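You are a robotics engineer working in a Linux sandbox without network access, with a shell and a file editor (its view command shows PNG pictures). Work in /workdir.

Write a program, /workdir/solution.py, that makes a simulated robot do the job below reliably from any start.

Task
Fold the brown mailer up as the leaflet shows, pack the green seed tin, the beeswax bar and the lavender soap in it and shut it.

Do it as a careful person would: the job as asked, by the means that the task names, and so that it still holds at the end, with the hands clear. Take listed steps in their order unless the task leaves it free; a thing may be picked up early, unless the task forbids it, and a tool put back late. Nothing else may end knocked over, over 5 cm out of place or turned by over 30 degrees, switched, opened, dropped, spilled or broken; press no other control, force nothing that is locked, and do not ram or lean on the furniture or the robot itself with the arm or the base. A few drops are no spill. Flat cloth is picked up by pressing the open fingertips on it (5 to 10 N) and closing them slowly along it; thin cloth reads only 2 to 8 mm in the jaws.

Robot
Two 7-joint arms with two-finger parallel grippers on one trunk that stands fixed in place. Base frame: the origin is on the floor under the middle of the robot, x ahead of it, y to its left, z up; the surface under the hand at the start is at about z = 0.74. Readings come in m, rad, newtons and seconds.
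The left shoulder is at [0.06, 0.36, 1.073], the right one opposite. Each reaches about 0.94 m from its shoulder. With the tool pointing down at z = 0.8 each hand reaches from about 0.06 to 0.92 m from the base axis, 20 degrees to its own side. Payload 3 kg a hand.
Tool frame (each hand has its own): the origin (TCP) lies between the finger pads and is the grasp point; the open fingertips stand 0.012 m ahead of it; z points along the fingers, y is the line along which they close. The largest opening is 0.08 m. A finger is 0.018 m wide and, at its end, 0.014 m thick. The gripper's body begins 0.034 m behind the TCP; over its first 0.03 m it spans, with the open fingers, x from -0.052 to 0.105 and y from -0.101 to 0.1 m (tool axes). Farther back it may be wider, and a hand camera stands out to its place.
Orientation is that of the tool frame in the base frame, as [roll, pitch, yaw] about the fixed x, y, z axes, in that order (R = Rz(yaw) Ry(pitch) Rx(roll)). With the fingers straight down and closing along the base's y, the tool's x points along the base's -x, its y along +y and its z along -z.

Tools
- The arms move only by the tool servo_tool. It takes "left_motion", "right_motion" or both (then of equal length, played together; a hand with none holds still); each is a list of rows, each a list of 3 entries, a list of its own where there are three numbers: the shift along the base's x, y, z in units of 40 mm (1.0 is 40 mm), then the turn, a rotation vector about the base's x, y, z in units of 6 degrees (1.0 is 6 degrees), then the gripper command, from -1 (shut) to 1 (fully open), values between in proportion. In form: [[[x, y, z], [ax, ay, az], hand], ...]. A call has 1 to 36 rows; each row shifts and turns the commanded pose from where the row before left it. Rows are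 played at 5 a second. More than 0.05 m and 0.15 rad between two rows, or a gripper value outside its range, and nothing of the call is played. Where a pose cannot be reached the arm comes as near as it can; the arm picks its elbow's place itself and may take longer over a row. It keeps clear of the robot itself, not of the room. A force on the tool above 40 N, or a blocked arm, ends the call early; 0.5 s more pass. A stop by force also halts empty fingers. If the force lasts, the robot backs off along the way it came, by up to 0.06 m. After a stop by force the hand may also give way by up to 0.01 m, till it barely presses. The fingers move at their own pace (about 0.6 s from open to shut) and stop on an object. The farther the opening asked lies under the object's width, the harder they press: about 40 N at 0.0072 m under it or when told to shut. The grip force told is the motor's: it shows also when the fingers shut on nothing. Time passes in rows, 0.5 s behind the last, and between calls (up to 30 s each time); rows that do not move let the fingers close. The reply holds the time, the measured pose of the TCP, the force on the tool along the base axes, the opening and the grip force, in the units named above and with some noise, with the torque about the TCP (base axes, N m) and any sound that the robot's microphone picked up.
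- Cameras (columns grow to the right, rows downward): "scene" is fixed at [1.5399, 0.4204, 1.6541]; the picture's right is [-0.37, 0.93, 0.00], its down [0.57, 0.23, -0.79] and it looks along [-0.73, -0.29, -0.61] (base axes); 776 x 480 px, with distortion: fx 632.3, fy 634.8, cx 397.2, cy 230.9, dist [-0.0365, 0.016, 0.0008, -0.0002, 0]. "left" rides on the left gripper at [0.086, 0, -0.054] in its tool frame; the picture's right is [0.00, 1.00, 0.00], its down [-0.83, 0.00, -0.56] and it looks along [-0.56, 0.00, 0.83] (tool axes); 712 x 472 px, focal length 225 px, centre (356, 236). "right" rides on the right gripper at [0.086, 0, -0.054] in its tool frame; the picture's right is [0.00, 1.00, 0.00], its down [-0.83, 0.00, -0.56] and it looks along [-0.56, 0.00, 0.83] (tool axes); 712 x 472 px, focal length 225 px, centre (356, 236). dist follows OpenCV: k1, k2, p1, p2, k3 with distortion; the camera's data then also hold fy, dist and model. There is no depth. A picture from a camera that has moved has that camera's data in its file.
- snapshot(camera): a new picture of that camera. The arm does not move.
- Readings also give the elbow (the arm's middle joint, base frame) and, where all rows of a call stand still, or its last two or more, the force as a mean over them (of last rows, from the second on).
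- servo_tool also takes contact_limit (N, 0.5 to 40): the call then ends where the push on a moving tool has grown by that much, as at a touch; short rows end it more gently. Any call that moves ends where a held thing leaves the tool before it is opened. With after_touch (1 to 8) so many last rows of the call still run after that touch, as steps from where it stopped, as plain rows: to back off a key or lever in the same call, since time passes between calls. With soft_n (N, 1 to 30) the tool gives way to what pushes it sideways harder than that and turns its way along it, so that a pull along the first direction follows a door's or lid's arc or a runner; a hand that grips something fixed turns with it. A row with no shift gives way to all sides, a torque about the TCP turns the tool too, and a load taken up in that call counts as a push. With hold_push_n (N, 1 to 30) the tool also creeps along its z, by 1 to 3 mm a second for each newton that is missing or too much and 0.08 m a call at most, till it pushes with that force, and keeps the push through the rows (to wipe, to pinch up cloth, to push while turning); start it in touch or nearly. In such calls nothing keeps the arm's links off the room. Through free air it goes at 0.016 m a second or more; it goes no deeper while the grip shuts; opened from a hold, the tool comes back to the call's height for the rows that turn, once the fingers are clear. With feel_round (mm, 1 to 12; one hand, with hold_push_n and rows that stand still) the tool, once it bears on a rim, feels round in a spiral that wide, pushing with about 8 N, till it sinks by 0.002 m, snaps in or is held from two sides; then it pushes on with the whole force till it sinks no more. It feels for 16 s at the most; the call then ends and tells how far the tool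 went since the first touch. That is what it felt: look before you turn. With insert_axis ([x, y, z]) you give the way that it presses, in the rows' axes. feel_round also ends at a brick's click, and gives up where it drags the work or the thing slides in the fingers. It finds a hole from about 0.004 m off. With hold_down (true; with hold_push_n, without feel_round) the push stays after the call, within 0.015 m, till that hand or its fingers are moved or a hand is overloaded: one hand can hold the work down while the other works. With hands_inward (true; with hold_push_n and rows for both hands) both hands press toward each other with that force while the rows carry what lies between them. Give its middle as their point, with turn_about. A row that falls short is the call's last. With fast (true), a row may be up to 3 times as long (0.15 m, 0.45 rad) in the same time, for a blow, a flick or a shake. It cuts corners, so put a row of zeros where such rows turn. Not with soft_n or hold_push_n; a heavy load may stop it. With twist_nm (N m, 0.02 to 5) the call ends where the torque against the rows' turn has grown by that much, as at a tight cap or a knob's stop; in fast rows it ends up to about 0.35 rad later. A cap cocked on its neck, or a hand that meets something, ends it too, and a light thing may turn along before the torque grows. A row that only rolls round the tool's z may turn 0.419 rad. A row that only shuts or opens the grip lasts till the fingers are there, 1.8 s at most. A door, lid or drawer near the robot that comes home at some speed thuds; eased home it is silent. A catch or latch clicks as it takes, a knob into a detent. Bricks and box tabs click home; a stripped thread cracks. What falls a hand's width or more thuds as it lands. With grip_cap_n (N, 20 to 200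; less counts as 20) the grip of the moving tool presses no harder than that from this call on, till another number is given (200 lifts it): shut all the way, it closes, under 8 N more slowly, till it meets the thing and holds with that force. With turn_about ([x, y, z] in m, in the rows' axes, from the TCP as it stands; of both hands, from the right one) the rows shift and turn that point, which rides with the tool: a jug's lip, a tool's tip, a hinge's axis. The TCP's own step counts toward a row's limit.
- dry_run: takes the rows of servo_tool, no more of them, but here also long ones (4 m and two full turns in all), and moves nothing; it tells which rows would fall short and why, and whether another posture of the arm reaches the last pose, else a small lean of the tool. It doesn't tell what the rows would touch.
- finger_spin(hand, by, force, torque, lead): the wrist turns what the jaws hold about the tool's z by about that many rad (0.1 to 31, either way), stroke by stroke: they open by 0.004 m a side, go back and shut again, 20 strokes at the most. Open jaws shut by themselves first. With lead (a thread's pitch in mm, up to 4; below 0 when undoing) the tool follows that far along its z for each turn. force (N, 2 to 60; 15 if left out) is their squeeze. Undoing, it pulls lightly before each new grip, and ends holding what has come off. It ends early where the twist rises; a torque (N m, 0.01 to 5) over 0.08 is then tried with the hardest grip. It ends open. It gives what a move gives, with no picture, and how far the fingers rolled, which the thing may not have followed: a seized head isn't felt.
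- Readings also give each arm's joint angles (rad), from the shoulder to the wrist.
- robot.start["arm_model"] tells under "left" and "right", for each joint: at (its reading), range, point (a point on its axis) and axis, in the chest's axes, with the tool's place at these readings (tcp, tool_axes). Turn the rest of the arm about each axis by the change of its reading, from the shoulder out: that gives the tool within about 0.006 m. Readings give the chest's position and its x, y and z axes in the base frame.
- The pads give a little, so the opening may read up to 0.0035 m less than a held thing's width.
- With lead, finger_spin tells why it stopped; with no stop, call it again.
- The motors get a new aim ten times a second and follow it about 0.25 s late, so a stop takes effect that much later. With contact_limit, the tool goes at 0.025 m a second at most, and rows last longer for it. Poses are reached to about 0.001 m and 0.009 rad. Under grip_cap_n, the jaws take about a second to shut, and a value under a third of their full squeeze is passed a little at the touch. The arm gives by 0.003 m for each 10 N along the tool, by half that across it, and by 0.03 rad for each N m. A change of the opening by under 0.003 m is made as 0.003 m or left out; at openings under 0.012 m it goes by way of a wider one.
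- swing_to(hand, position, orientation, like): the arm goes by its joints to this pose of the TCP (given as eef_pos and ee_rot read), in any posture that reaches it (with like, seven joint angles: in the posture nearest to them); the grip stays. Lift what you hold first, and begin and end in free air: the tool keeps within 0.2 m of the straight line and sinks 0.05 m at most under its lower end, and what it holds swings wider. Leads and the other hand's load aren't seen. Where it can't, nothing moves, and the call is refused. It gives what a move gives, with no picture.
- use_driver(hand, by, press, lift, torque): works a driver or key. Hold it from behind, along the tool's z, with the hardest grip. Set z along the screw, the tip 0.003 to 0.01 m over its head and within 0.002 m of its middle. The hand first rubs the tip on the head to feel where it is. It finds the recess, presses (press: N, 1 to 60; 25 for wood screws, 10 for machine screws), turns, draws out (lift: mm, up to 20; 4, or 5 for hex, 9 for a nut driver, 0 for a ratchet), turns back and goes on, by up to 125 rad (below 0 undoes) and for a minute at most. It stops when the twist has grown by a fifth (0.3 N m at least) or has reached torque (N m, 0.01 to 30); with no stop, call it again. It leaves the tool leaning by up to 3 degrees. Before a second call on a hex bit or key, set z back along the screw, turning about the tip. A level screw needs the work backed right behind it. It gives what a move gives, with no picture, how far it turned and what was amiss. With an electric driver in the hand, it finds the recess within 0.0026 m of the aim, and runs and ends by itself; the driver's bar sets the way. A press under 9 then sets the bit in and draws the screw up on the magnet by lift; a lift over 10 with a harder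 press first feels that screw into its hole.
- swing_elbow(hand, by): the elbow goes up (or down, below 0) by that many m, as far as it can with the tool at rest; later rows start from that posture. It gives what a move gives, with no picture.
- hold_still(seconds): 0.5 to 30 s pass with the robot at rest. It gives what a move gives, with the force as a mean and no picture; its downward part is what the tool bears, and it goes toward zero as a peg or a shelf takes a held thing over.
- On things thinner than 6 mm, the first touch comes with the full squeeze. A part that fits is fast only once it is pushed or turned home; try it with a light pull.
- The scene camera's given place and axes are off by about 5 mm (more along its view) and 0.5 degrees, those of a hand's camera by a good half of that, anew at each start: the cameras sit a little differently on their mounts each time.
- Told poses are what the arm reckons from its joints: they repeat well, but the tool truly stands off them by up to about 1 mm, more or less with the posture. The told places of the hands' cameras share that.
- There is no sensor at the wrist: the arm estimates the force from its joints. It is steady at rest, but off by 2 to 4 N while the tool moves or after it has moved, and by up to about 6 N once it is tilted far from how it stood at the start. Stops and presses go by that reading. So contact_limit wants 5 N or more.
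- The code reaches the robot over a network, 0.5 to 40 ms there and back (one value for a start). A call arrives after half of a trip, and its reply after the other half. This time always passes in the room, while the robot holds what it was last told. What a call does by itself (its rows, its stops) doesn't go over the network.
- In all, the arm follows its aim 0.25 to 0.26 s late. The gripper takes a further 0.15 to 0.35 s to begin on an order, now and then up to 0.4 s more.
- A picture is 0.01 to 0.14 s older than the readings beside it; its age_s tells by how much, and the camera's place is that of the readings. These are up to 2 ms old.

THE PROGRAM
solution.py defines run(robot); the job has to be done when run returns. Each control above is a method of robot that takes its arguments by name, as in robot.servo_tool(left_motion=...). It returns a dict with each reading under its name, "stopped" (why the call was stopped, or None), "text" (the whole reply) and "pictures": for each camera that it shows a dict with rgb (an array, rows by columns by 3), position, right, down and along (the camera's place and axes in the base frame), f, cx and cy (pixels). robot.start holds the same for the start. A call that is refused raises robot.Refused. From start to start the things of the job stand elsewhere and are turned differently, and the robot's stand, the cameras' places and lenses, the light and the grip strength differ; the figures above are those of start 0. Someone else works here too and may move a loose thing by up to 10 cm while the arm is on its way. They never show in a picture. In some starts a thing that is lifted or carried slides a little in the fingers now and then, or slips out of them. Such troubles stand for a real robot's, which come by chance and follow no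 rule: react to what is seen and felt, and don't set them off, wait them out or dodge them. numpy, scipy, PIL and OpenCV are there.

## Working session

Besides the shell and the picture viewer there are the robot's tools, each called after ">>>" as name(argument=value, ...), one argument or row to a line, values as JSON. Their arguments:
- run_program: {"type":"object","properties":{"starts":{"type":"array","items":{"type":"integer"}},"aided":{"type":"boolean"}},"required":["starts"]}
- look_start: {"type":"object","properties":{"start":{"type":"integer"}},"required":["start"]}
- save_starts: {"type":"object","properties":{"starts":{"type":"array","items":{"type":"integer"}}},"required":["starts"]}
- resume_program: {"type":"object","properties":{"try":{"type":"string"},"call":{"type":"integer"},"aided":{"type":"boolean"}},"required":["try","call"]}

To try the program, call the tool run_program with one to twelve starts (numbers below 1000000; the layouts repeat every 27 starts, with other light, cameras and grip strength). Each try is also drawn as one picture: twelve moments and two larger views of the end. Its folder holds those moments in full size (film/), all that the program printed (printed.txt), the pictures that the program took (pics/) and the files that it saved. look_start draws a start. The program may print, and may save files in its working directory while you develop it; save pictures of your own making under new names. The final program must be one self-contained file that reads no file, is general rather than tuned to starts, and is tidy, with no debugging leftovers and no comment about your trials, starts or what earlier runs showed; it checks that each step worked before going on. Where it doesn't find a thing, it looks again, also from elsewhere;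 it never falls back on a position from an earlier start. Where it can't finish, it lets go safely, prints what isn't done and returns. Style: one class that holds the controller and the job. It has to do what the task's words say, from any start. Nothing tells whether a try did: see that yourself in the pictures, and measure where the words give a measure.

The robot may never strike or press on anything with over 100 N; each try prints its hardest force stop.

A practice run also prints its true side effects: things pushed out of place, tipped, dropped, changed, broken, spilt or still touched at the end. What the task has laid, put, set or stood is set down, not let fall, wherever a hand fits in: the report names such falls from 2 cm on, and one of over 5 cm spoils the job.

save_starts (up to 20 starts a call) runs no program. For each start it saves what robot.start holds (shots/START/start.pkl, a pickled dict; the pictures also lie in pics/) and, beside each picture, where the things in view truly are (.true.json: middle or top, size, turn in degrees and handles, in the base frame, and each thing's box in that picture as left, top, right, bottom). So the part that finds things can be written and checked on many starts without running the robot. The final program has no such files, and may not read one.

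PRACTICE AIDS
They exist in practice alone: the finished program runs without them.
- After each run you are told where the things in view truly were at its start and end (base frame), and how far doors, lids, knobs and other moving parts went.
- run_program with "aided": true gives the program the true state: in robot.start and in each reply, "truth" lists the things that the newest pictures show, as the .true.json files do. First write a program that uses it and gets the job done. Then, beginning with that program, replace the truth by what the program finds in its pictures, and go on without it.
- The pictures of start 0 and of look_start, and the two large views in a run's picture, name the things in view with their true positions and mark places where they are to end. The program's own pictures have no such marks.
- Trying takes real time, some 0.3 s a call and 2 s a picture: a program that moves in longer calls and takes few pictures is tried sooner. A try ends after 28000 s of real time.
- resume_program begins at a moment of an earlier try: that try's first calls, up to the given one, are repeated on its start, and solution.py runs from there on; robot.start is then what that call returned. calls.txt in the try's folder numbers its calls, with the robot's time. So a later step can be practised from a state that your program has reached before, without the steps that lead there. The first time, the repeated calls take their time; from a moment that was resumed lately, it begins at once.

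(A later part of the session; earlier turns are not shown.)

```bash
cd /workdir; sed -n 800,1180p solution.py
```

```text
    def in_sight(self, view, points):
        """Which of these world points the card does not hide from a camera."""
        eye = self.eye(view)[0]
        clear = np.ones(len(points), bool)
        for name, (spin, shift) in self.folded().items():
            start, end = (points - shift) @ spin, (eye - shift) @ spin
            share = ((3 * (end[2] > 1.5) - start[:, 2]) / (end[2] - start[:, 2]))[:, None]
            hit = start[:, :2] + share * (end[:2] - start[:, :2])
            clear &= (np.abs(share[:, 0] - 0.5) > 0.5) | (hit @ BOUNDS[name][:, :2].T > BOUNDS[name][:, 2]).any(1)
        return clear

    def outline(self, view, points, ahead):
        """Where edges lie in a view: pixels, pixels per mm along them, their normals and pixels per mm across."""
        pixels = self.project(view, points)
        along = self.project(view, ahead) - pixels
        normals = along[..., ::-1] * (1, -1) / (np.linalg.norm(along, axis=-1, keepdims=True) + 1e-9)
        return pixels, along, normals, self.scale(view, points)

    def contrast(self, view, pixels, step):
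        """How clearly, from 0 to 1, a view shows a change across these pixels; NaN where it shows nothing."""
        change = (self.sample(view, pixels + step) - self.sample(view, pixels - step)) ** 2 @ np.float32([6, 6, 1])
        return change / (change + 0.12 ** 2)

    def fit(self, views, unsure, scales, learn=False):
        """Draw the model's edges onto those in the views, given how unsure its place and then its creases are.

        With learn, the cameras' mounts are fitted too, against what all earlier views have told of them.
        """
        unknowns = [(self.state, index) for index in range(len(unsure))]
        unknowns += list(itertools.product(self.mounts.values(), range(6))) * learn
        stiffness = block_diag(np.diag(1 / np.square(unsure)), *[self.certainty] * learn)
        moved = np.zeros(len(unknowns))
        offsets, taps = np.linspace(-3, 3, 25), np.linspace(-6, 6, 5)
        for scale in scales:
            points, ahead, beside = self.rims()
            seen = [self.in_sight(view, beside) for view in views]
            lines = [self.outline(view, points[mask], ahead[mask]) for view, mask in zip(views, seen)]
            profiles, widths, rates = [], [], []
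            for view, (pixels, along, normals, size) in zip(views, lines):
                width = np.hypot(scale * size, 0.7)
                across = (normals * width)[:, None, None] * offsets[:, None, None]
                grid = pixels[:, None, None] + across + along[:, None, None] * taps[:, None]
                step = (normals * np.maximum(0.8, width / 3))[:, None]
                profiles.append(self.contrast(view, grid.reshape(len(grid), -1, 2), step).reshape(grid.shape[:3]).mean(2))
                widths.append(width[:, 0])
            for array, index in unknowns:
                array[index] += 0.1
                nudged = self.rims()[0]
                rates.append(np.concatenate([((self.project(view, nudged[mask]) - line[0]) * line[2]).sum(1)
                                             for view, mask, line in zip(views, seen, lines)]) / 0.1)
                array[index] -= 0.1
            profiles, rates = np.vstack(profiles), np.array(rates).T / np.concatenate(widths)[:, None]
            shown = np.isfinite(profiles).all(1)
            profiles, rates, change = profiles[shown] ** 2, rates[shown], np.zeros(len(unknowns))
            for _ in range(12):
                pull = profiles * np.exp(-(offsets - (rates @ change)[:, None]) ** 2 / 2)
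                trust = 0.3 / (pull.sum(1) + 0.5)
                spread = np.linalg.inv((rates.T * trust * pull.sum(1)) @ rates + stiffness)
                change = spread @ (rates.T @ (trust * (pull @ offsets)) - stiffness @ moved)
            moved += change
            for (array, index), amount in zip(unknowns, change):
                array[index] += amount
        if learn:
            self.certainty = np.linalg.inv(spread[len(unsure):, len(unsure):])

    def calibrate(self, views):
        """Find how the cameras sit on their mounts, from their views of the flat blank."""
        self.mounts = {camera: np.zeros(6) for camera in self.mounts}
        self.certainty = np.diag(1 / np.repeat([5, 0.5, 3, 0.3, 3, 0.3], 3) ** 2)
        self.fit(views, (20, 20, 20), (8, 5, 3, 2, 1, 0.6, 0.6), learn=True)

    def agreement(self, views, scale, shifts=np.zeros((1, 3)), every=1):
        """How well the model's edges lie on edges of plain surfaces in the views, for each of these shifts of the mailer."""
        points, ahead, beside = self.rims()[:, ::every]
        score = np.zeros(len(shifts))
        for view in views:
            seen = self.in_sight(view, beside)
            if seen.any():
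                pixels, _, normals, size = self.outline(view, points[seen] + shifts[:, None], ahead[seen] + shifts[:, None])
                step = normals * np.hypot(scale * size, 1)
                inward = self.project(view, points[seen]) - self.project(view, beside[seen])
                inward = np.sign((inward * normals).sum(2, keepdims=True))
                within = self.contrast(view, pixels + inward * (2 * step + 3 * size * normals), step)
                score += np.nansum(self.contrast(view, pixels, step) - np.fmax(within, 0.3), 1)
        return score * every

    def search(self, views, reach, swing, step):
        """The likeliest places and turns of the mailer, within so many mm and degrees of what is expected."""
        steps = np.arange(-reach, reach + 1, step)
        shifts = np.array([(x, y, 0.0) for x in steps for y in steps if np.hypot(x, y) <= reach + step])
        expected, found = self.state.copy(), []
        for by in np.arange(-swing, swing + 1, step / 2):
            self.state[2] = expected[2] + by
            scores = self.agreement(views, 0.7 * step, shifts, step - 1)
            found += [(scores[index], np.append(expected[:2] + shifts[index, :2], self.yaw)) for index in np.argsort(-scores)[:3]]
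        self.state[:] = expected
        places = []
        for _, place in sorted(found, key=lambda option: -option[0]):
            if all(np.linalg.norm((place - other) * (1, 1, 2)) > 2.5 * step for other in places):
                places.append(place)
        return places[:2]

    def track(self, views, creases, swing=40):
        """Fit the model to these views from several guesses and keep the best fit; where none fits, try every turn."""
        expected, places, fits = self.state.copy(), [], []
        unsure = [15, 15, 15] + [0.05 if crease in self.locked else 10 if crease in creases else 3 for crease in CREASES]
        for place in [expected[:3], *self.search(views, 24, 8, 4), *self.search(views, 128, swing, 8)]:
            self.state[:] = *place, *expected[3:]
            self.fit(views, unsure[:3], (3, 1.5))
            if any(np.abs(self.state[:3] - other).max() < 1 for other in places):
                continue
            places.append(self.state[:3].copy())
            for crease in creases:
                was, scores = self.angle(crease), {}
                for angle in [was] if crease in self.locked else range(-32, 113, 4):
                    self.expect({crease: angle})
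                    scores[angle] = self.agreement(views, 2)[0] - 0.05 * min(abs(angle - was), 40)
                self.expect({crease: max(scores, key=scores.get)})
            self.fit(views, unsure, (2, 1, 0.6))
            fits.append((self.agreement(views, 0.8)[0], self.state.copy()))
        score, self.state[:] = max(fits, key=lambda fit: fit[0])
        if score > 52:
            return self.fit(views, unsure, (0.6, 0.6), learn=True)
        self.state[:] = expected
        if swing == 180:
            raise RuntimeError("the mailer is not to be made out")
        return self.track(views, creases, 180)

    def look(self, *creases):
        """Fit the mailer's place and creases to new pictures; the creases named may be far from what is expected."""
        self.track(self.snap("scene", *HANDS), creases)

    def still_there(self, name, views, within):
        """How one of the goods lies in these views, if that is within so many mm of where it lay."""
        seen = self.fit_good(name, views, *self.goods[name])
        return seen if seen and np.linalg.norm(seen[0] - self.goods[name][0]) < within else None

    def review(self, *creases):
        """Look from above with both hands clear, and notice any of the goods that has been moved."""
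        self.park(*HANDS)
        views = self.snap("scene", *HANDS)
        self.track(views, creases)
        for name, (centre, _) in self.goods.items():
            if name != self.held and not self.still_there(name, views, 10):
                found = self.find_good(name, views, np.linalg.norm(PLANE - centre, axis=2) < 130)
                found = found and self.fit_good(name, views, *found)
                if found:
                    self.goods[name] = found
                    self.stowed.discard(name)

    def look_from(self, x, y, apart, camera):
        """New views, with both hands high on either side of a place."""
        self.move(*[[(np.array([x, y + apart * SIDE[hand], 330]), down(camera * SIDE[hand]))] for hand in HANDS], step=40)
        return self.snap("scene", *HANDS)

    def seek_good(self, name, views):
        """Search the table for one of the goods, in these views and then from other places."""
        for lookout in (None, (420, 0, 200, 135), (640, 50, 180, 45), (400, 50, 330, 90), (380, 0, 180, 40)):
            if lookout:
                if min(tip[2] for tip, _ in self.aim.values()) < 320:
                    self.park(*HANDS)
                views = self.look_from(*lookout)
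            found = self.find_good(name, views, self.support > 0)
            found = found and self.fit_good(name, views, *found)
            if found:
                return found
        raise RuntimeError(f"the {name} is not to be seen")

    def look_at_good(self, name, hand):
        """Find one of the goods again. Returns how far its ends have moved, or the hand in search of it."""
        (was, were), tip = self.goods[name], self.aim[hand][0]
        views = self.snap(hand)
        seen = self.still_there(name, views, 8) or self.seek_good(name, views + self.snap("scene", OTHER[hand]))
        self.goods[name] = seen[0], were + wrap(2 * (seen[1] - were)) / 2
        return np.linalg.norm(seen[0] - was) + 30 * abs(sin(seen[1] - were)) + np.linalg.norm(self.aim[hand][0] - tip)
    # ------------------------------------------------------------------ choosing where to work

    def stations(self, poses, outline, yaw, near, but=(), stay=0, swivels=(0, -10, 10)):
        """Places and turns of the mailer, close to these, at which the hands can take their poses; the best first.

        The poses (by hand) and the outline, which has to stay clear, are given about the mailer.
        """
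        steps = np.arange(-240, 241, 12)
        places = near + np.array([(x, y, 0) for x in steps for y in steps])
        places = places[self.at(self.support, places) > 45]
        options = []
        for turned in yaw + np.array(swivels):
            spin = turn(z=turned)
            fit = np.minimum(self.room(places[:, None] + np.array(outline) @ spin.T, but).min(1) / 20, 1)
            for hand, way in poses.items():
                for tip, axes, *gap in way:
                    tips, axes = places + spin @ tip, spin @ axes
                    outward = np.linalg.norm((tips - SHOULDER[hand])[:, :2], axis=1)
                    reach = np.minimum(self.spare_reach(hand, tips, axes), outward - 300)
                    fit = np.min([fit, reach / 25, self.hand_room(tips, axes, *gap, but=but) / 16,
                                  self.at(self.support, tips) / 25 + (tip[2] > 7)], 0)
            score = 100 * fit + self.at(self.support, places).clip(0, 120) / 2.5
            score -= np.linalg.norm((places - near) * (2, 1, 0), axis=1) / 8 + abs(turned - yaw) / 1.5
            score += stay * (turned == yaw) * (places == near).all(1)
            options += zip(score, places, itertools.repeat(turned))
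        return sorted(options, key=lambda option: -option[0])

    def first_free(self, stations):
        """The best of these places and turns, given that the card must not shove anything on its way there."""
        card, best = self.local(self.card_points()), (-np.inf,)
        for score, place, yaw in stations:
            if score < best[0]:
                break
            shift, by = place - self.centre, wrap(yaw - self.yaw)
            room = min(self.room(self.centre + t * shift + card @ turn(z=self.yaw + t * by).T).min()
                       for t in np.linspace(0.15, 1, 8))
            best = max(best, (score - 10 * max(0, 10 - room), place, yaw), key=lambda option: option[0])
        return best[1:]

    # ------------------------------------------------------------------ the goods

    def grips(self, name, leans, place=None):
        """Ways to take one of the goods, as it lies or at another place: cost, hand, world pose and the width in the jaws."""
        centre, yaw = place or self.goods[name]
        size = GOODS[name][0]
        card = self.card_points()
        card = np.c_[card, np.zeros(len(card))][card[:, 2] > 8]
        options = []
        for quarter, lean, skew, inset in itertools.product(range(4), leans, (0, -12, 12, -24, 24), (0, 9, 16)):
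            width, span = size[1 - quarter % 2], size[quarter % 2]
            gap = min(80, width + 22 + abs(skew) / 2)
            if lean > 0 and (quarter % 2 or skew or inset) or quarter % 2 and (abs(skew) > 12 or inset > span / 2 - 7):
                continue
            spin = turn(z=yaw + 90 * quarter)
            axes = spin @ turn(z=skew) @ down(0, 0, lean)
            tip = centre + spin @ (-inset, 0, 6.4 + 4.5 * sin(abs(lean))) + 5 * axes[:, 2] * (1, 1, 0)
            from_card = self.apart(self.hand_at(tip, axes, gap), card).min() if len(card) else np.inf
            room = min(self.hand_room(tip, axes, gap, but=[name]), from_card)
            cost = 0.3 * abs(lean) + 0.6 * abs(skew) + inset + 8 * (quarter % 2) + 3 * max(0, 12 - room)
            for hand in HANDS:
                spare = self.spare_reach(hand, tip, axes)
                across = max(0, -SIDE[hand] * centre[1]) / 20
                options.append((cost + across + max(0, 25 - spare) ** 2 / 12, hand, (tip, axes, gap), width))
        return sorted(options, key=lambda option: option[0])

    def pick(self, name, leans, then=()):
        """Take one of the goods with a hand that can then take these poses. Returns it, and its pose about the good."""
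        later = {hand: self.effort(hand, then) if then else 0 for hand in HANDS}
        for _ in range(5):
            grips = self.grips(name, leans)
            options = [(cost + (later[hand] + self.effort(hand, [raised(pose, 70), pose])) / 3, hand, pose, width)
                       for side in HANDS for cost, hand, pose, width in [grip for grip in grips if grip[1] == side][:4]]
            _, hand, (tip, axes, gap), width = min(options, key=lambda option: option[0])
            centre, yaw = self.goods[name]
            hold = (tip - centre) @ turn(z=yaw), turn(z=-yaw) @ axes, gap

            def pose():
                centre, yaw = self.goods[name]
                return centre + turn(z=yaw) @ hold[0], turn(z=yaw) @ hold[1], gap

            self.make_way(hand)
            self.travel(hand, raised(pose(), 70), pose())
            if self.look_at_good(name, hand) > 25:
                continue
            self.go(hand, raised(pose(), 24), step=15)
            if self.look_at_good(name, hand) < 6 and not self.go(hand, pose(), step=6, contact_limit=8) \
                    and self.look_at_good(name, hand) < 6:
                self.grip(hand, 0, 20)
                self.shift(hand, 12 * UP, step=6)
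                if abs(self.opening(hand) - width + 1) < 4.5:
                    self.held = name
                    return hand, hold
                self.shift(hand, -12 * UP, step=6, contact_limit=6)
                self.grip(hand, gap)
            self.rise(hand, 70)
            self.look_at_good(name, hand)
        raise RuntimeError(f"could not take hold of the {name}")

    def still_held(self, hand, stop):
        """Check after a move that the jaws have not lost what they carry."""
        if self.opening(hand) < 25:
            raise RuntimeError(f"the {self.held} slipped out of the jaws")
        if stop:
            raise RuntimeError(stop)

    def set_down(self, hand):
        """Lower what a hand holds till it rests, let it go and rise."""
        tip, axes = self.aim[hand]
        lowest = np.array([*tip[:2], 4 + 4.5 * np.hypot(*axes[:2, 2])])
        for _ in range(3):
            if not self.go(hand, (lowest, axes), step=4, contact_limit=6) or self.pose(hand)[0][2] < lowest[2] + 8:
                break
        self.grip(hand, self.opening(hand) + 16)
        self.rise(hand, 60)

    def awkward(self, name, place=None):
        """What it costs to take one of the goods in the way that it is packed."""
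        return self.grips(name, (5,), place)[0][0]

    def in_the_way(self):
        return [name for name, (centre, _) in self.goods.items()
                if name not in self.stowed and (self.at(self.siding, centre) < 30 or self.awkward(name) > 45)]

    def clear_table(self):
        """Move the goods out of the way of the work; one that lies far off is drawn nearer first, if that helps."""
        for _ in range(2 * len(GOODS)):
            if not self.in_the_way():
                break
            name = min(self.in_the_way(), key=lambda name: np.linalg.norm(self.goods[name][0]))
            hand, hold = self.pick(name, (0, -15, -28, -36, -42))
            lean, options = np.degrees(np.arccos(min(1, -hold[1][2, 2]))), []
            for rank, spot in enumerate(self.spots(hand, lean)):
                options += [(cost + 6 * rank, *more) for cost, *more in self.carries(hand, hold, spot)]
                if min(option[0] for option in options) < 40:
                    break
            _, way, place = min(options, key=lambda option: option[0])
            self.still_held(hand, self.go(hand, *way[:-1], raised(way[-1], 10), step=25))
            self.set_down(hand)
            if lean < 10 or np.linalg.norm(place[0] - self.goods[name][0]) < 20:
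                self.stowed.add(name)
            self.goods[name], self.held = place, None
            self.look_at_good(name, hand)
        self.review()

    def spots(self, hand, lean):
        """Free places for what a hand holds, the best first: beside the work and then, for a leaning hand, on the way there."""
        others = [np.linalg.norm(PLANE - centre, axis=2) - 84 for name, (centre, _) in self.goods.items() if name != self.held]
        reach, away = np.linalg.norm(GRID - SHOULDER[hand][:2], axis=2), np.linalg.norm(PLANE - self.work_place[0], axis=2)
        free = np.min([self.support - 38, self.room(PLANE, GOODS) - 90, *others], 0)
        beside = np.min([free, self.siding - 40, reach - 330 - 9 * lean, 740 - reach, 420 - away], 0)
        beside = beside.clip(None, 4) - (reach + 2 * away) / 300
        nearer = np.minimum(free, 690 - reach).clip(None, 4) - np.linalg.norm(PLANE - self.goods[self.held][0], axis=2) / 100
        for score in [beside] * 4 + [nearer] * 2:
            if score is beside and lean > 10 and score.max() < -5 or score is nearer and lean < 10:
                continue
            spot = PLANE[np.unravel_index(score.argmax(), score.shape)]
            yield spot + 3 * self.at(self.footprint(), spot) * UP
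            score[np.linalg.norm(PLANE - spot, axis=2) < 60] = -np.inf

    def carries(self, hand, hold, spot):
        """Ways to carry what a hand holds low over the table to a spot: cost, poses, and how it then lies."""
        centre, yaw = self.goods[self.held]
        around = self.surroundings(hand)
        bend = (self.work_place[0] - (centre + spot) / 2) * (np.linalg.norm(spot - centre) > 250)
        for by in sorted(range(-180, 181, 30), key=abs):
            way = []
            for t, rise in [(t, 36) for t in np.linspace(0, 1, 10)] + [(1, 0), (1, 60)]:
                spin = turn(z=yaw + by * np.clip(2 * t - 0.2, 0, 1))
                way.append((centre + (spot - centre) * t + 2 * t * (1 - t) * bend + spin @ hold[0] + rise * UP, spin @ hold[1]))
            legs = [(np.linspace(start, end, 6), axes) for (start, _), (end, axes) in zip(way, way[1:])]
            room = min(min(self.hand_room(tips, axes, hold[2] - 10).min(), self.room(tips).min() - 30) for tips, axes in legs[1:])
            cost = abs(by) / 15 + min(self.awkward(self.held, (spot, yaw + by)), 80)
            cost += 1000 - room if room < 8 else self.follow(hand, self.joints(hand), way, around)[0]
            yield cost, way[:-1], (spot, yaw + by)
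            if cost < 15:
                return

    def pack(self, name):
        """Put one of the goods in the mailer, unless it lies there; from then on it is part of it."""
        def inside():
            return (np.abs(self.local(self.goods[name][0])[:2]) < (64, 30)).all()

        if not inside():
            self.put_in(name)
        if inside():
            del self.goods[name]

    def put_in(self, name):
        """Set one of the goods down in the mailer and slide it to its place, clear of the next one."""
        side, release, rest = PLACES[name]
        width = GOODS[name][0][1]
        axes = down(-90, -5)
        over, low = (np.array([release, -4.0, 100]), axes), (np.array([release, 1, 17 if side else 22.5]), axes)
        start, end = (release - side * (width / 2 + 22), rest - side * (width / 2 + 12))
        slide = [(np.array([x, 1, 17]), axes) for x in (start, end, end - side * 8)]
        out = [(np.array([0, y, z]), axes) for y, z in ((-4, 70), (-4, 120), (-34, 150))]
        hand, _ = self.pick(name, (5,), [self.world(pose) for pose in (over, low, *slide[:2], out[-1])])
        self.still_held(hand, self.rise(hand, 70))
        self.come(hand, (np.array([release, -45.0, 105]), axes), over, low, *slide[:2], out[-1])
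        self.look()
        self.still_held(hand, self.work(hand, over, raised(low, 20), step=15))
        self.work(hand, low, step=5, contact_limit=8)
        self.grip(hand, width + 7)
        self.work(hand, raised(low, 15), step=5)
        if side:
            self.work(hand, raised(slide[0], 15), step=10)
```

```bash
cd /workdir; sed -n 1180,1540p solution.py
```

```text
            self.work(hand, raised(slide[0], 15), step=10)
            self.grip(hand, 0)
            self.work(hand, *slide, step=5)
        self.work(hand, *out[:2], step=20)
        self.goods[name], self.held = (self.centre + turn(z=self.yaw) @ (rest, 0, 3), self.yaw + 90), None
        self.look_at_good(name, hand)
        self.shift(hand, turn(z=self.yaw) @ (out[2][0] - out[1][0]))

    # ------------------------------------------------------------------ poses about the mailer

    @staticmethod
    def finger_extent(axes, normal):
        """How far the shut fingertips reach from their middle along a direction."""
        return 9.6 * abs(normal @ axes[:, 0]) + 12 * abs(normal @ axes[:, 1])

    @staticmethod
    def on_wall(side, angle, radius, lean, x=0.0, camera=None, extent=8.0):
        """Fingertips against the outside of the front (-1) or back (1) wall, at a radius from its crease."""
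        y = 51.5 + radius * cos(angle) + 1.5 * sin(angle) + extent * cos(lean)
        z = 1.5 + radius * sin(angle) - 1.5 * cos(angle) - extent * sin(lean)
        return np.array([x, side * y, z]), down(90 * side if camera is None else camera, lean * side), 0

    def on_ear(self, side, wall, wall_angle, angle, radius, height, axes):
        """Fingertips against the outside of an ear of the front (-1) or back (1) wall."""
        up = np.array([0, wall * cos(wall_angle), sin(wall_angle)])
        inward = np.array([0, -wall * sin(wall_angle), cos(wall_angle)])
        out = np.array([side, 0, 0])
        normal = out * sin(angle) - inward * cos(angle)
        touch = (side * 90, wall * 51.5, 1.5) + up * height + radius * (out * cos(angle) + inward * sin(angle))
        return touch + normal * (1.5 + self.finger_extent(axes, normal)), axes, 0

    @staticmethod
    def tilted(side, tilt, pose):
        """A pose carried along as one side of the mailer is raised about the opposite edge of its floor."""
        spin, edge = turn(y=-side * tilt), np.array([-side * 93, 0, 0])
        return (edge + spin @ (pose[0] - edge), spin @ pose[1], *pose[2:])

    def on_flap(self, side, outer, bend, radius, lean, deeper=0.0, tilt=0.0, y=0.0, gap=0.0, out=0.0):
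        """The back of a finger against a side flap's inner wall, which is bent against its outer wall."""
        x, z = (93.3, 1.5) + sum(length * np.array([cos(angle), sin(angle)]) for length, angle in (
            (58, outer), (6.9, outer + bend / 2), (radius, outer + bend), (1.5, outer + bend - 90)))
        axes = down(-90, 0, side * lean)
        touch = self.tilted(side, tilt, (np.array([side * x, y, z]), axes))[0]
        behind = (12 + gap / 2) * np.array([side * cos(lean), 0, -sin(lean)])
        return touch + behind + deeper * axes[:, 2] + (side * out, 0, 0), axes, gap

    @staticmethod
    def astride(side, x, z, gap, lean=0.0):
        """The jaws astride a side wall, with the outer finger's pad at x and z."""
        return np.array([side * (x - gap / 2 * cos(lean)), 0, z + gap / 2 * sin(lean)]), down(-90, 0, side * lean)

    @staticmethod
    def on_lid(angle, height):
        """A point up the lid, which stands at an angle, and the ways up it and out of its inside."""
        up = np.array([0, -sin(angle - 1.5), cos(angle - 1.5)])
        return (0, 53, 59.5) + height * up, up, np.array([0, -up[2], up[1]])

    def on_wing(self, side, angle, height, radius, lid, swivel, out=0.0):
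        """A corner of the fingertips against the outside of a wing."""
        point, _, forward = self.on_lid(lid, height)
        outward = np.array([side, 0, 0])
        normal = outward * sin(angle) - forward * cos(angle)
        axes = turn(z=side * swivel) @ down(90 - 90 * side, 0, 42 * side)
        corner = axes @ (np.tanh(4 * normal @ axes) * (9.6, 12, 0))
        touch = point + outward * (82 + out) + radius * (outward * cos(angle) + forward * sin(angle))
        return touch + corner + normal * (1.5 + self.finger_extent(axes, normal) - normal @ corner), axes, 0

    def on_tuck(self, lid, angle, radius, lean, off=0.0, deeper=0.0):
        """An edge of the fingertips on the outside of the tuck flap."""
        _, along, inward = self.on_lid(lid + angle, 0)
        axes = down(-90, -lean)
        touch = self.on_lid(lid, 99.6)[0] + radius * along - (1.5 + off) * inward + (0, deeper, 0)
        return touch + axes @ (-9 * np.tanh(8 * inward @ axes[:, 0]), 0, 0.6), axes, 0

    def round_tuck(self, lid, angle):
        """The jaws on both faces of the tuck flap, from its left corner."""
        along = self.on_lid(lid + angle, 0)[1]
        return self.on_lid(lid, 99.6)[0] + 26 * along + (-58, 0, 0), turn(x=lid + angle - 1.5) @ down(0, 0, -55)

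    def round_front(self, x, camera, lean, height=38.0):
        """The jaws on both faces of the front wall, from above. They lean along it, since card clings to pads set square on it."""
        angle = np.clip(self.angle("front"), 78, 92)
        tip = np.array([x, -51.5 - (height + 5) / np.tan(np.radians(angle)), height])
        return tip, turn(x=90 - angle) @ down(camera, 0, lean)

    # ------------------------------------------------------------------ holding and moving the mailer

    def take_hold(self, hand, pose, *then, partner=()):
        """Close the jaws on card at the pose that a function gives, after a close look."""
        def back(distance):
            tip, axes = pose()
            return tip - distance * axes[:, 2], axes, 36

        self.come(hand, raised(back(35), 35), pose(), *then, partner=partner)
        self.look()
        self.work(hand, back(35))
        if self.work(hand, pose(), step=8, contact_limit=7):
            raise RuntimeError("the fingers came down on the card")
        self.grip(hand, 0)
        if not 1.2 < self.opening(hand) < 14:
            raise RuntimeError("the jaws missed the card")

    def front_hold(self, hand):
        side = SIDE[hand]
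        return self.round_front(-56 * side, 90 + 90 * side, -30 * side)

    @staticmethod
    def side_hold(hand):
        return np.array([-90.0 * SIDE[hand], -22, 42]), down(-90, -38)

    def settle(self, poses, outline, yaw):
        """Move the mailer to where these poses can be taken, unless they can be here."""
        upright = self.angle("front") > 66
        yaw = yaw if upright and abs(wrap(self.yaw - yaw - 5)) > 18 else self.yaw
        near = self.centre if yaw == self.yaw else np.array([max(self.work_place[0][0], 560 - yaw / 1.7), self.centre[1], 0])
        stations = self.stations(poses, outline, yaw, near, stay=35 * (yaw == self.yaw), swivels=(0, -10, 10) if upright else (0,))
        place, yaw = self.first_free(stations)
        if np.linalg.norm(place - self.centre) < 13 and yaw == self.yaw:
            return
        if upright:
            self.carry(place, yaw)
        else:
            self.drag(place)
        self.review()

    def drag(self, place):
        """Slide the mailer along under a fingertip on its floor."""
        way = [(np.array([0, -8, 6]) + t * self.local(place), down(-90)) for t in np.linspace(0, 1, 4)]
        hand = min(HANDS, key=lambda hand: self.effort(hand, [self.world(pose) for pose in way]))
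        self.make_way(hand, place)
        self.pin(hand, *way[0][0][:2], way[0][1], 9, *way)
        self.shift(hand, 1.08 * (place - self.centre), step=6)
        self.state[:2] = place[:2]
        self.lift_off(100)

    def carry(self, place, yaw):
        """Move and turn the mailer by its front wall, just clear of the table."""
        by = wrap(yaw - self.yaw)
        options = []
        for hand, camera in itertools.product(HANDS, (0, 180)):
            hold = partial(self.round_front, 4 * cos(camera), camera, -18 * cos(camera), 35)
            tip, axes = hold()
            way = [((place - self.centre) * t @ turn(z=self.yaw) + turn(z=by * t) @ tip + 7 * UP, turn(z=by * t) @ axes)
                   for t in np.linspace(0, 1, 7)]
            cost = self.effort(hand, [self.world(pose) for pose in way])
            room = min(self.hand_room(*self.world(pose)) for pose in way)
            options.append((cost + 8 * max(0, 15 - room), hand, hold, way))
        _, hand, hold, way = min(options, key=lambda option: option[0])
        self.make_way(hand, place)
        self.take_hold(hand, hold, *way)
        tip, axes = self.aim[hand]
        by, start = wrap(yaw - self.yaw), self.centre
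        way = [(start + (place - start) * t + turn(z=by * t) @ (tip - start), turn(z=by * t) @ axes) for t in np.linspace(0, 1, 7)]
        try:
            stop = self.go(hand, *[raised(pose, 7) for pose in way], step=14, sweep=4)
        finally:
            by = turn_between(axes, self.pose(hand)[1])[2]
            self.state[:3] = *(self.pose(hand)[0] + turn(z=by) @ (start - tip))[:2], self.yaw + by
        if stop:
            raise RuntimeError(stop)
        self.go(hand, way[-1], step=2, contact_limit=8)
        self.let_go(hand)

    # ------------------------------------------------------------------ laying the blank out

    def plan_work(self):
        """Choose where the blank is to lie, and map how far each cell of the table is out of the work's way."""
        circle = [(233 * cos(angle), 37 + 233 * sin(angle), 0) for angle in range(0, 360, 15)]
        poses = {"right": [(PIVOT, down(-90, -8)), self.on_wall(-1, 1, 68, 3, 30), self.on_wall(-1, 1, 66, 0, 30, 0),
                           self.on_wall(-1, 55, 45, 22, 30), self.on_wall(-1, 135, 45, 24, 30)],
                 "left": [(np.array([-25, 12, 6]), down(90, 22)), self.on_wall(1, 8, 215, 42)]}
        self.work_place = place, yaw = self.stations(poses, circle, 0, np.array([560, self.centre[1], 0]), GOODS)[0][1:]
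        _, aside, turned = self.stations(self.crease_poses(), BLANK, yaw, place, GOODS, stay=35)[0]
        pivot = place + turn(z=yaw) @ PIVOT
        drag = pivot - self.world((PIVOT, np.eye(3)))[0]
        free = np.any([self.footprint(self.centre + t * drag, self.yaw) | self.footprint(place + 1.1 * t * (aside - place), turned)
                       for t in np.linspace(0, 1, 5)], 0)
        free |= self.stencil([self.oblong(110, 420, 210)], place, yaw)
        free |= (np.linalg.norm(GRID - pivot[:2], axis=2) < 233) | self.stencil([self.oblong(220, 470, 20)], place, 0)
        behind = (GRID[..., 0] > place[0]) & (np.abs(GRID[..., 1] - place[1]) < 200)
        self.siding = self.distance_to(free | behind)

    def lay_out(self):
        """Pin the blank with one fingertip, drag it to its place and push it round the pin with the other hand."""
        place, yaw = self.work_place
        goal = place + turn(z=yaw) @ PIVOT
        for _ in range(24):
            pivot = self.centre + turn(z=self.yaw) @ PIVOT
            drag, by = goal - pivot, wrap(yaw - self.yaw)
            there = np.linalg.norm(drag) < 16
            if there and abs(by) < 5:
                break
            hand = "right" if there or self.spare_reach("right", pivot, down(-90, -8)) > 12 else "left"
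            axes = down(90 * SIDE[hand], 8 * SIDE[hand])
            if hand != self.pressing or np.linalg.norm(self.aim[hand][0] - pivot) > 32:
                if self.pressing:
                    self.lift_off(40)
                if self.aim[hand][0][2] > 60 or np.linalg.norm(self.aim[hand][0] - pivot) > 120:
                    self.park(OTHER[hand], least=350 if hand == "left" else -np.inf)
                    pushes = [(goal + 200 * turn(z=angle)[:, 0], down(90)) for angle in (130, 80, 30) if hand == "right"]
                    self.travel(hand, (pivot + 70 * UP, axes, 0), (pivot, axes), (goal, axes), partner=pushes)
                    self.look()
                pivot = self.centre + turn(z=self.yaw) @ PIVOT
                self.go(hand, (pivot + 30 * UP, axes), (pivot + 6 * UP, axes), step=15)
                self.press(hand, 9)
                self.look()
            elif there:
                self.push_round(1.1 * by)
            else:
                self.go(hand, (self.aim[hand][0] + drag * (1.15, 1.15, 0), axes), step=6)
                self.state[:2] += drag[:2]
                self.look()
        if self.pressing:
            self.lift_off(50)
        self.review()
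        if self.in_the_way():
            self.clear_table()

    def push_round(self, by):
        """One stroke of the left fingertips on an edge of the blank, round the pin of the right ones."""
        sense = np.sign(by)
        pin = self.pose("right")[0] * (1, 1, 0)
        edges = (((188, -47), (0, -1), 70), ((-188, 47), (0, 1), 70), ((81, 224), (1, 0), 45), ((-137, -76), (-1, 0), 40),
                 ((101, -105.7), (0.07, -1), 20), ((-118, 191), (-0.3, 0.95), 14))
        other = self.spheres("right", self.joints("right"))
        options = []
        for (edge, normal, most), camera in itertools.product(edges, (60, 90, 120)):
            point, normal = (np.array([sense * x, y, 0]) @ turn(z=-self.yaw) for x, y in (edge, normal))
            arm = self.centre + point - pin
            axes, way = down(camera), []
            for angle in np.linspace(0, np.clip(by, -most, most), int(min(abs(by), most) / 6) + 2):
                spin = turn(z=angle)
                tip = pin + spin @ (arm + normal * self.finger_extent(axes, spin @ normal)) + 0.6 * UP
                spoke, outward = bearing(tip - pin), np.hypot(*(tip - SHOULDER["left"])[:2])
                beside = abs(wrap(spoke - camera)) < 75 and wrap(spoke - bearing(pin - SHOULDER["left"]) - 60) > -8
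                balls = np.vstack([self.hand_at(tip + rise * UP, axes) for rise in (0, 70, 140)])
                room = min(self.hand_room(tip, axes), self.apart(balls, other).min() - 12, outward - 315)
                if not beside or min(self.spare_reach("left", tip, axes), room) < 12:
                    break
                way.append((tip, axes, 0))
                reached = angle
            if len(way) > 1:
                cost = self.posture("left", way[::4] + way[-1:])[0] / 3 + 100 * (edge in self.balked)
                options.append((abs(reached) - cost, abs(reached), way, edge, normal))
        for _, angle, way, edge, normal in sorted(options, key=lambda option: -option[0]):
            start = way[0][0] + 10 * normal, *way[0][1:]
            end = way[-1][0] + 10 * turn(z=sense * angle) @ normal, *way[-1][1:]
            if any(self.routes("left", [raised(start, 50), start, *way[::4]])):
                break
        else:
            raise RuntimeError("no edge of the blank is in reach")
        self.balked.add(edge)
        self.travel("left", raised(start, 50), start, *way[::4])
        away = end[0] + (end[0] - pin) / 8 + 90 * UP, end[1]
        self.go("left", raised(start, 10), raised(start, 4), step=12)
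        self.go("left", start, *way, end, step=7)
        self.go("left", raised(end, 20), away, step=12)
        self.balked.clear()
        by = 0.9 * sense * angle
        self.state[:3] = *(pin + turn(z=by) @ (self.centre - pin) - angle / 3.5 * turn(z=by / 2) @ normal)[:2], self.yaw + by
        self.look()

    # ------------------------------------------------------------------ front and back walls

    def pin(self, hand, x, y, axes, force, *then, partner=()):
        """Come over a point of the mailer, look, and press it on the table."""
        low = np.array([x, y, 11.0]), axes, 0
        self.come(hand, raised(low, 80), low, *then, partner=partner)
        self.look()
        self.work(hand, raised(low, 40), low, step=15)
        self.press(hand, force)

    def rub(self, angle, radius=55):
        return self.on_wall(-1, angle, radius, -1, 30, 0, 12)

    def rub_front_up(self):
        """Feel for the table and for the flat front wall's edge, press on that and rub it up."""
        self.come("right", raised(self.rub(0, 66), 60), self.rub(0), self.rub(40))
        self.look()
        self.work("right", raised(self.rub(0, 66), 8), step=12)
        self.work("right", raised(self.rub(0, 66), -3), step=2.5)
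        table = self.pose("right")[0][2]
        self.work("right", *[raised(self.rub(0, radius), table) for radius in (66, 54)], step=2.5)
        give = self.local(self.aim["right"][0] - self.pose("right")[0] + self.centre)[1]
        radius = np.clip(54 + give - 6, 49, 55)
        self.work("right", *[raised(self.rub(angle, radius), table) for angle in (0, 0, 4, 8, 15, 22, 30, 38)], step=2.5)
        self.wait(3)
        self.work("right", self.rub(28, 56), self.rub(18, 70), raised(self.rub(0, 70), 60), step=6)
        self.expect({"front": 15})
        self.look("front")

    def fold_front(self):
        """Raise the front wall's edge off the table, then get under it and bend it well past upright."""
        def bend(angle, radius=45, lean=24):
            return self.on_wall(-1, angle, radius, lean, 30, extent=10)

        self.pin("left", -25, 12, down(90, 22), 19, partner=[self.rub(0), self.rub(40), bend(35, 48, 20), bend(138)])
        for _ in range(3):
            if self.angle("front") < 11:
                self.rub_front_up()
        start = max(2, self.angle("front") - 20)
        way = [bend(*values) for values in ((2, 53.5, 3), (8, 53.5, 5), (16, 53.5, 8), (25, 52, 14), (35, 48, 20), (55, 45, 22),
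                                            (75,), (90,), (105,), (120,), (130,), (138,)) if values[0] >= start]
        outside = bend(start, 70, 3)
        self.come("right", raised(outside, 50), outside, *way[::3])
        self.work("right", raised(outside, 8), outside, step=12)
        self.work("right", *way, step=4.5)
        self.wait(6)
        self.work("right", *map(bend, (120, 100, 80, 60)), bend(60, 90), step=10)
        self.expect({"front": 80})
        self.lift_off(70)
        self.review("front")

    @staticmethod
    def crease_poses():
        """One hand on the flat back wall, and the other's way as it swings the floor up by the front wall."""
        swing = [(np.array([60, 51.5 - 103 * cos(angle) + 34 * sin(lean), 1.5 + 103 * sin(angle) + 34 * cos(lean)]), down(0, lean))
                 for angle, lean in ((0, -4), (10, -4), (20, -2), (35, 0), (50, 2), (65, 3), (80, 4), (90, 5), (96, 6))]
        return {"left": [(np.array([-65.0, 84, 6]), down(90, 22))], "right": swing}

    def crease_back(self):
        """The lid is too limp to lift the back wall by, so hold that flat and swing the floor up instead."""
        (presser,), swing = self.crease_poses().values()
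        way = [(tip + (4, 0, 0), axes @ turn(y=16)) for tip, axes in swing]
        self.settle(self.crease_poses(), BLANK, 0)
        self.pin("left", *presser[0][:2], presser[1], 18, partner=way[2::2])
        self.take_hold("right", partial(self.round_front, 64, 0, -16, 35.5), *way[2::2])
        stop = self.work("right", *way, step=8)
        if not stop:
            self.wait(10)
            stop = self.work("right", *way[6:3:-1], step=8)
        if stop:
            raise RuntimeError(stop)
        self.lift_off(25)
        self.work("left", (np.array([-65, 130, 70]), presser[1]), (np.array([-65, 300, 90]), presser[1]))
        self.work("right", *way[3:0:-1], step=8)
        self.work("right", way[0], step=3, contact_limit=8)
        self.let_go("right", 40)
        self.expect({"front": 38, "back": 46})
        self.review("front", "back")

    def fold_walls(self):
        """Bend the back wall and then the front wall so far over that they spring back to upright."""
        def back(angle, radius=47, lean=42):
            return self.on_wall(1, angle, radius, lean)

        def front(angle, radius=47, lean=42):
            return self.on_wall(-1, angle, radius, lean)

        leaning = down(-90, -22)
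        holder = np.array([-10.0, -22, 14]), leaning
        outside = front(27, 70, 20)
        self.settle({"right": [(np.array([-10, -22, 3]), down(-90)), outside, front(90, 47, 26), front(150, 47, 35)],
                     "left": [back(8, 215), back(160, 47, 26)]}, BLANK, 0)
        under = [back(8, 215), back(10, 150), back(15, 110), back(25, 75)]
        self.pin("right", -10, -22, down(-90), 12, holder, outside, front(90, 47, 26), front(150),
                 partner=[under[0], back(90), back(150)])
        self.press("right", 19, self.world(holder)[1])
        self.come("left", raised(under[0], 160), *under, back(90))
        self.work("left", *under)
        self.work("left", back(40, 55), *map(back, (55, 70, 85, 100, 115, 130, 138, 144, 150)), step=6)
```

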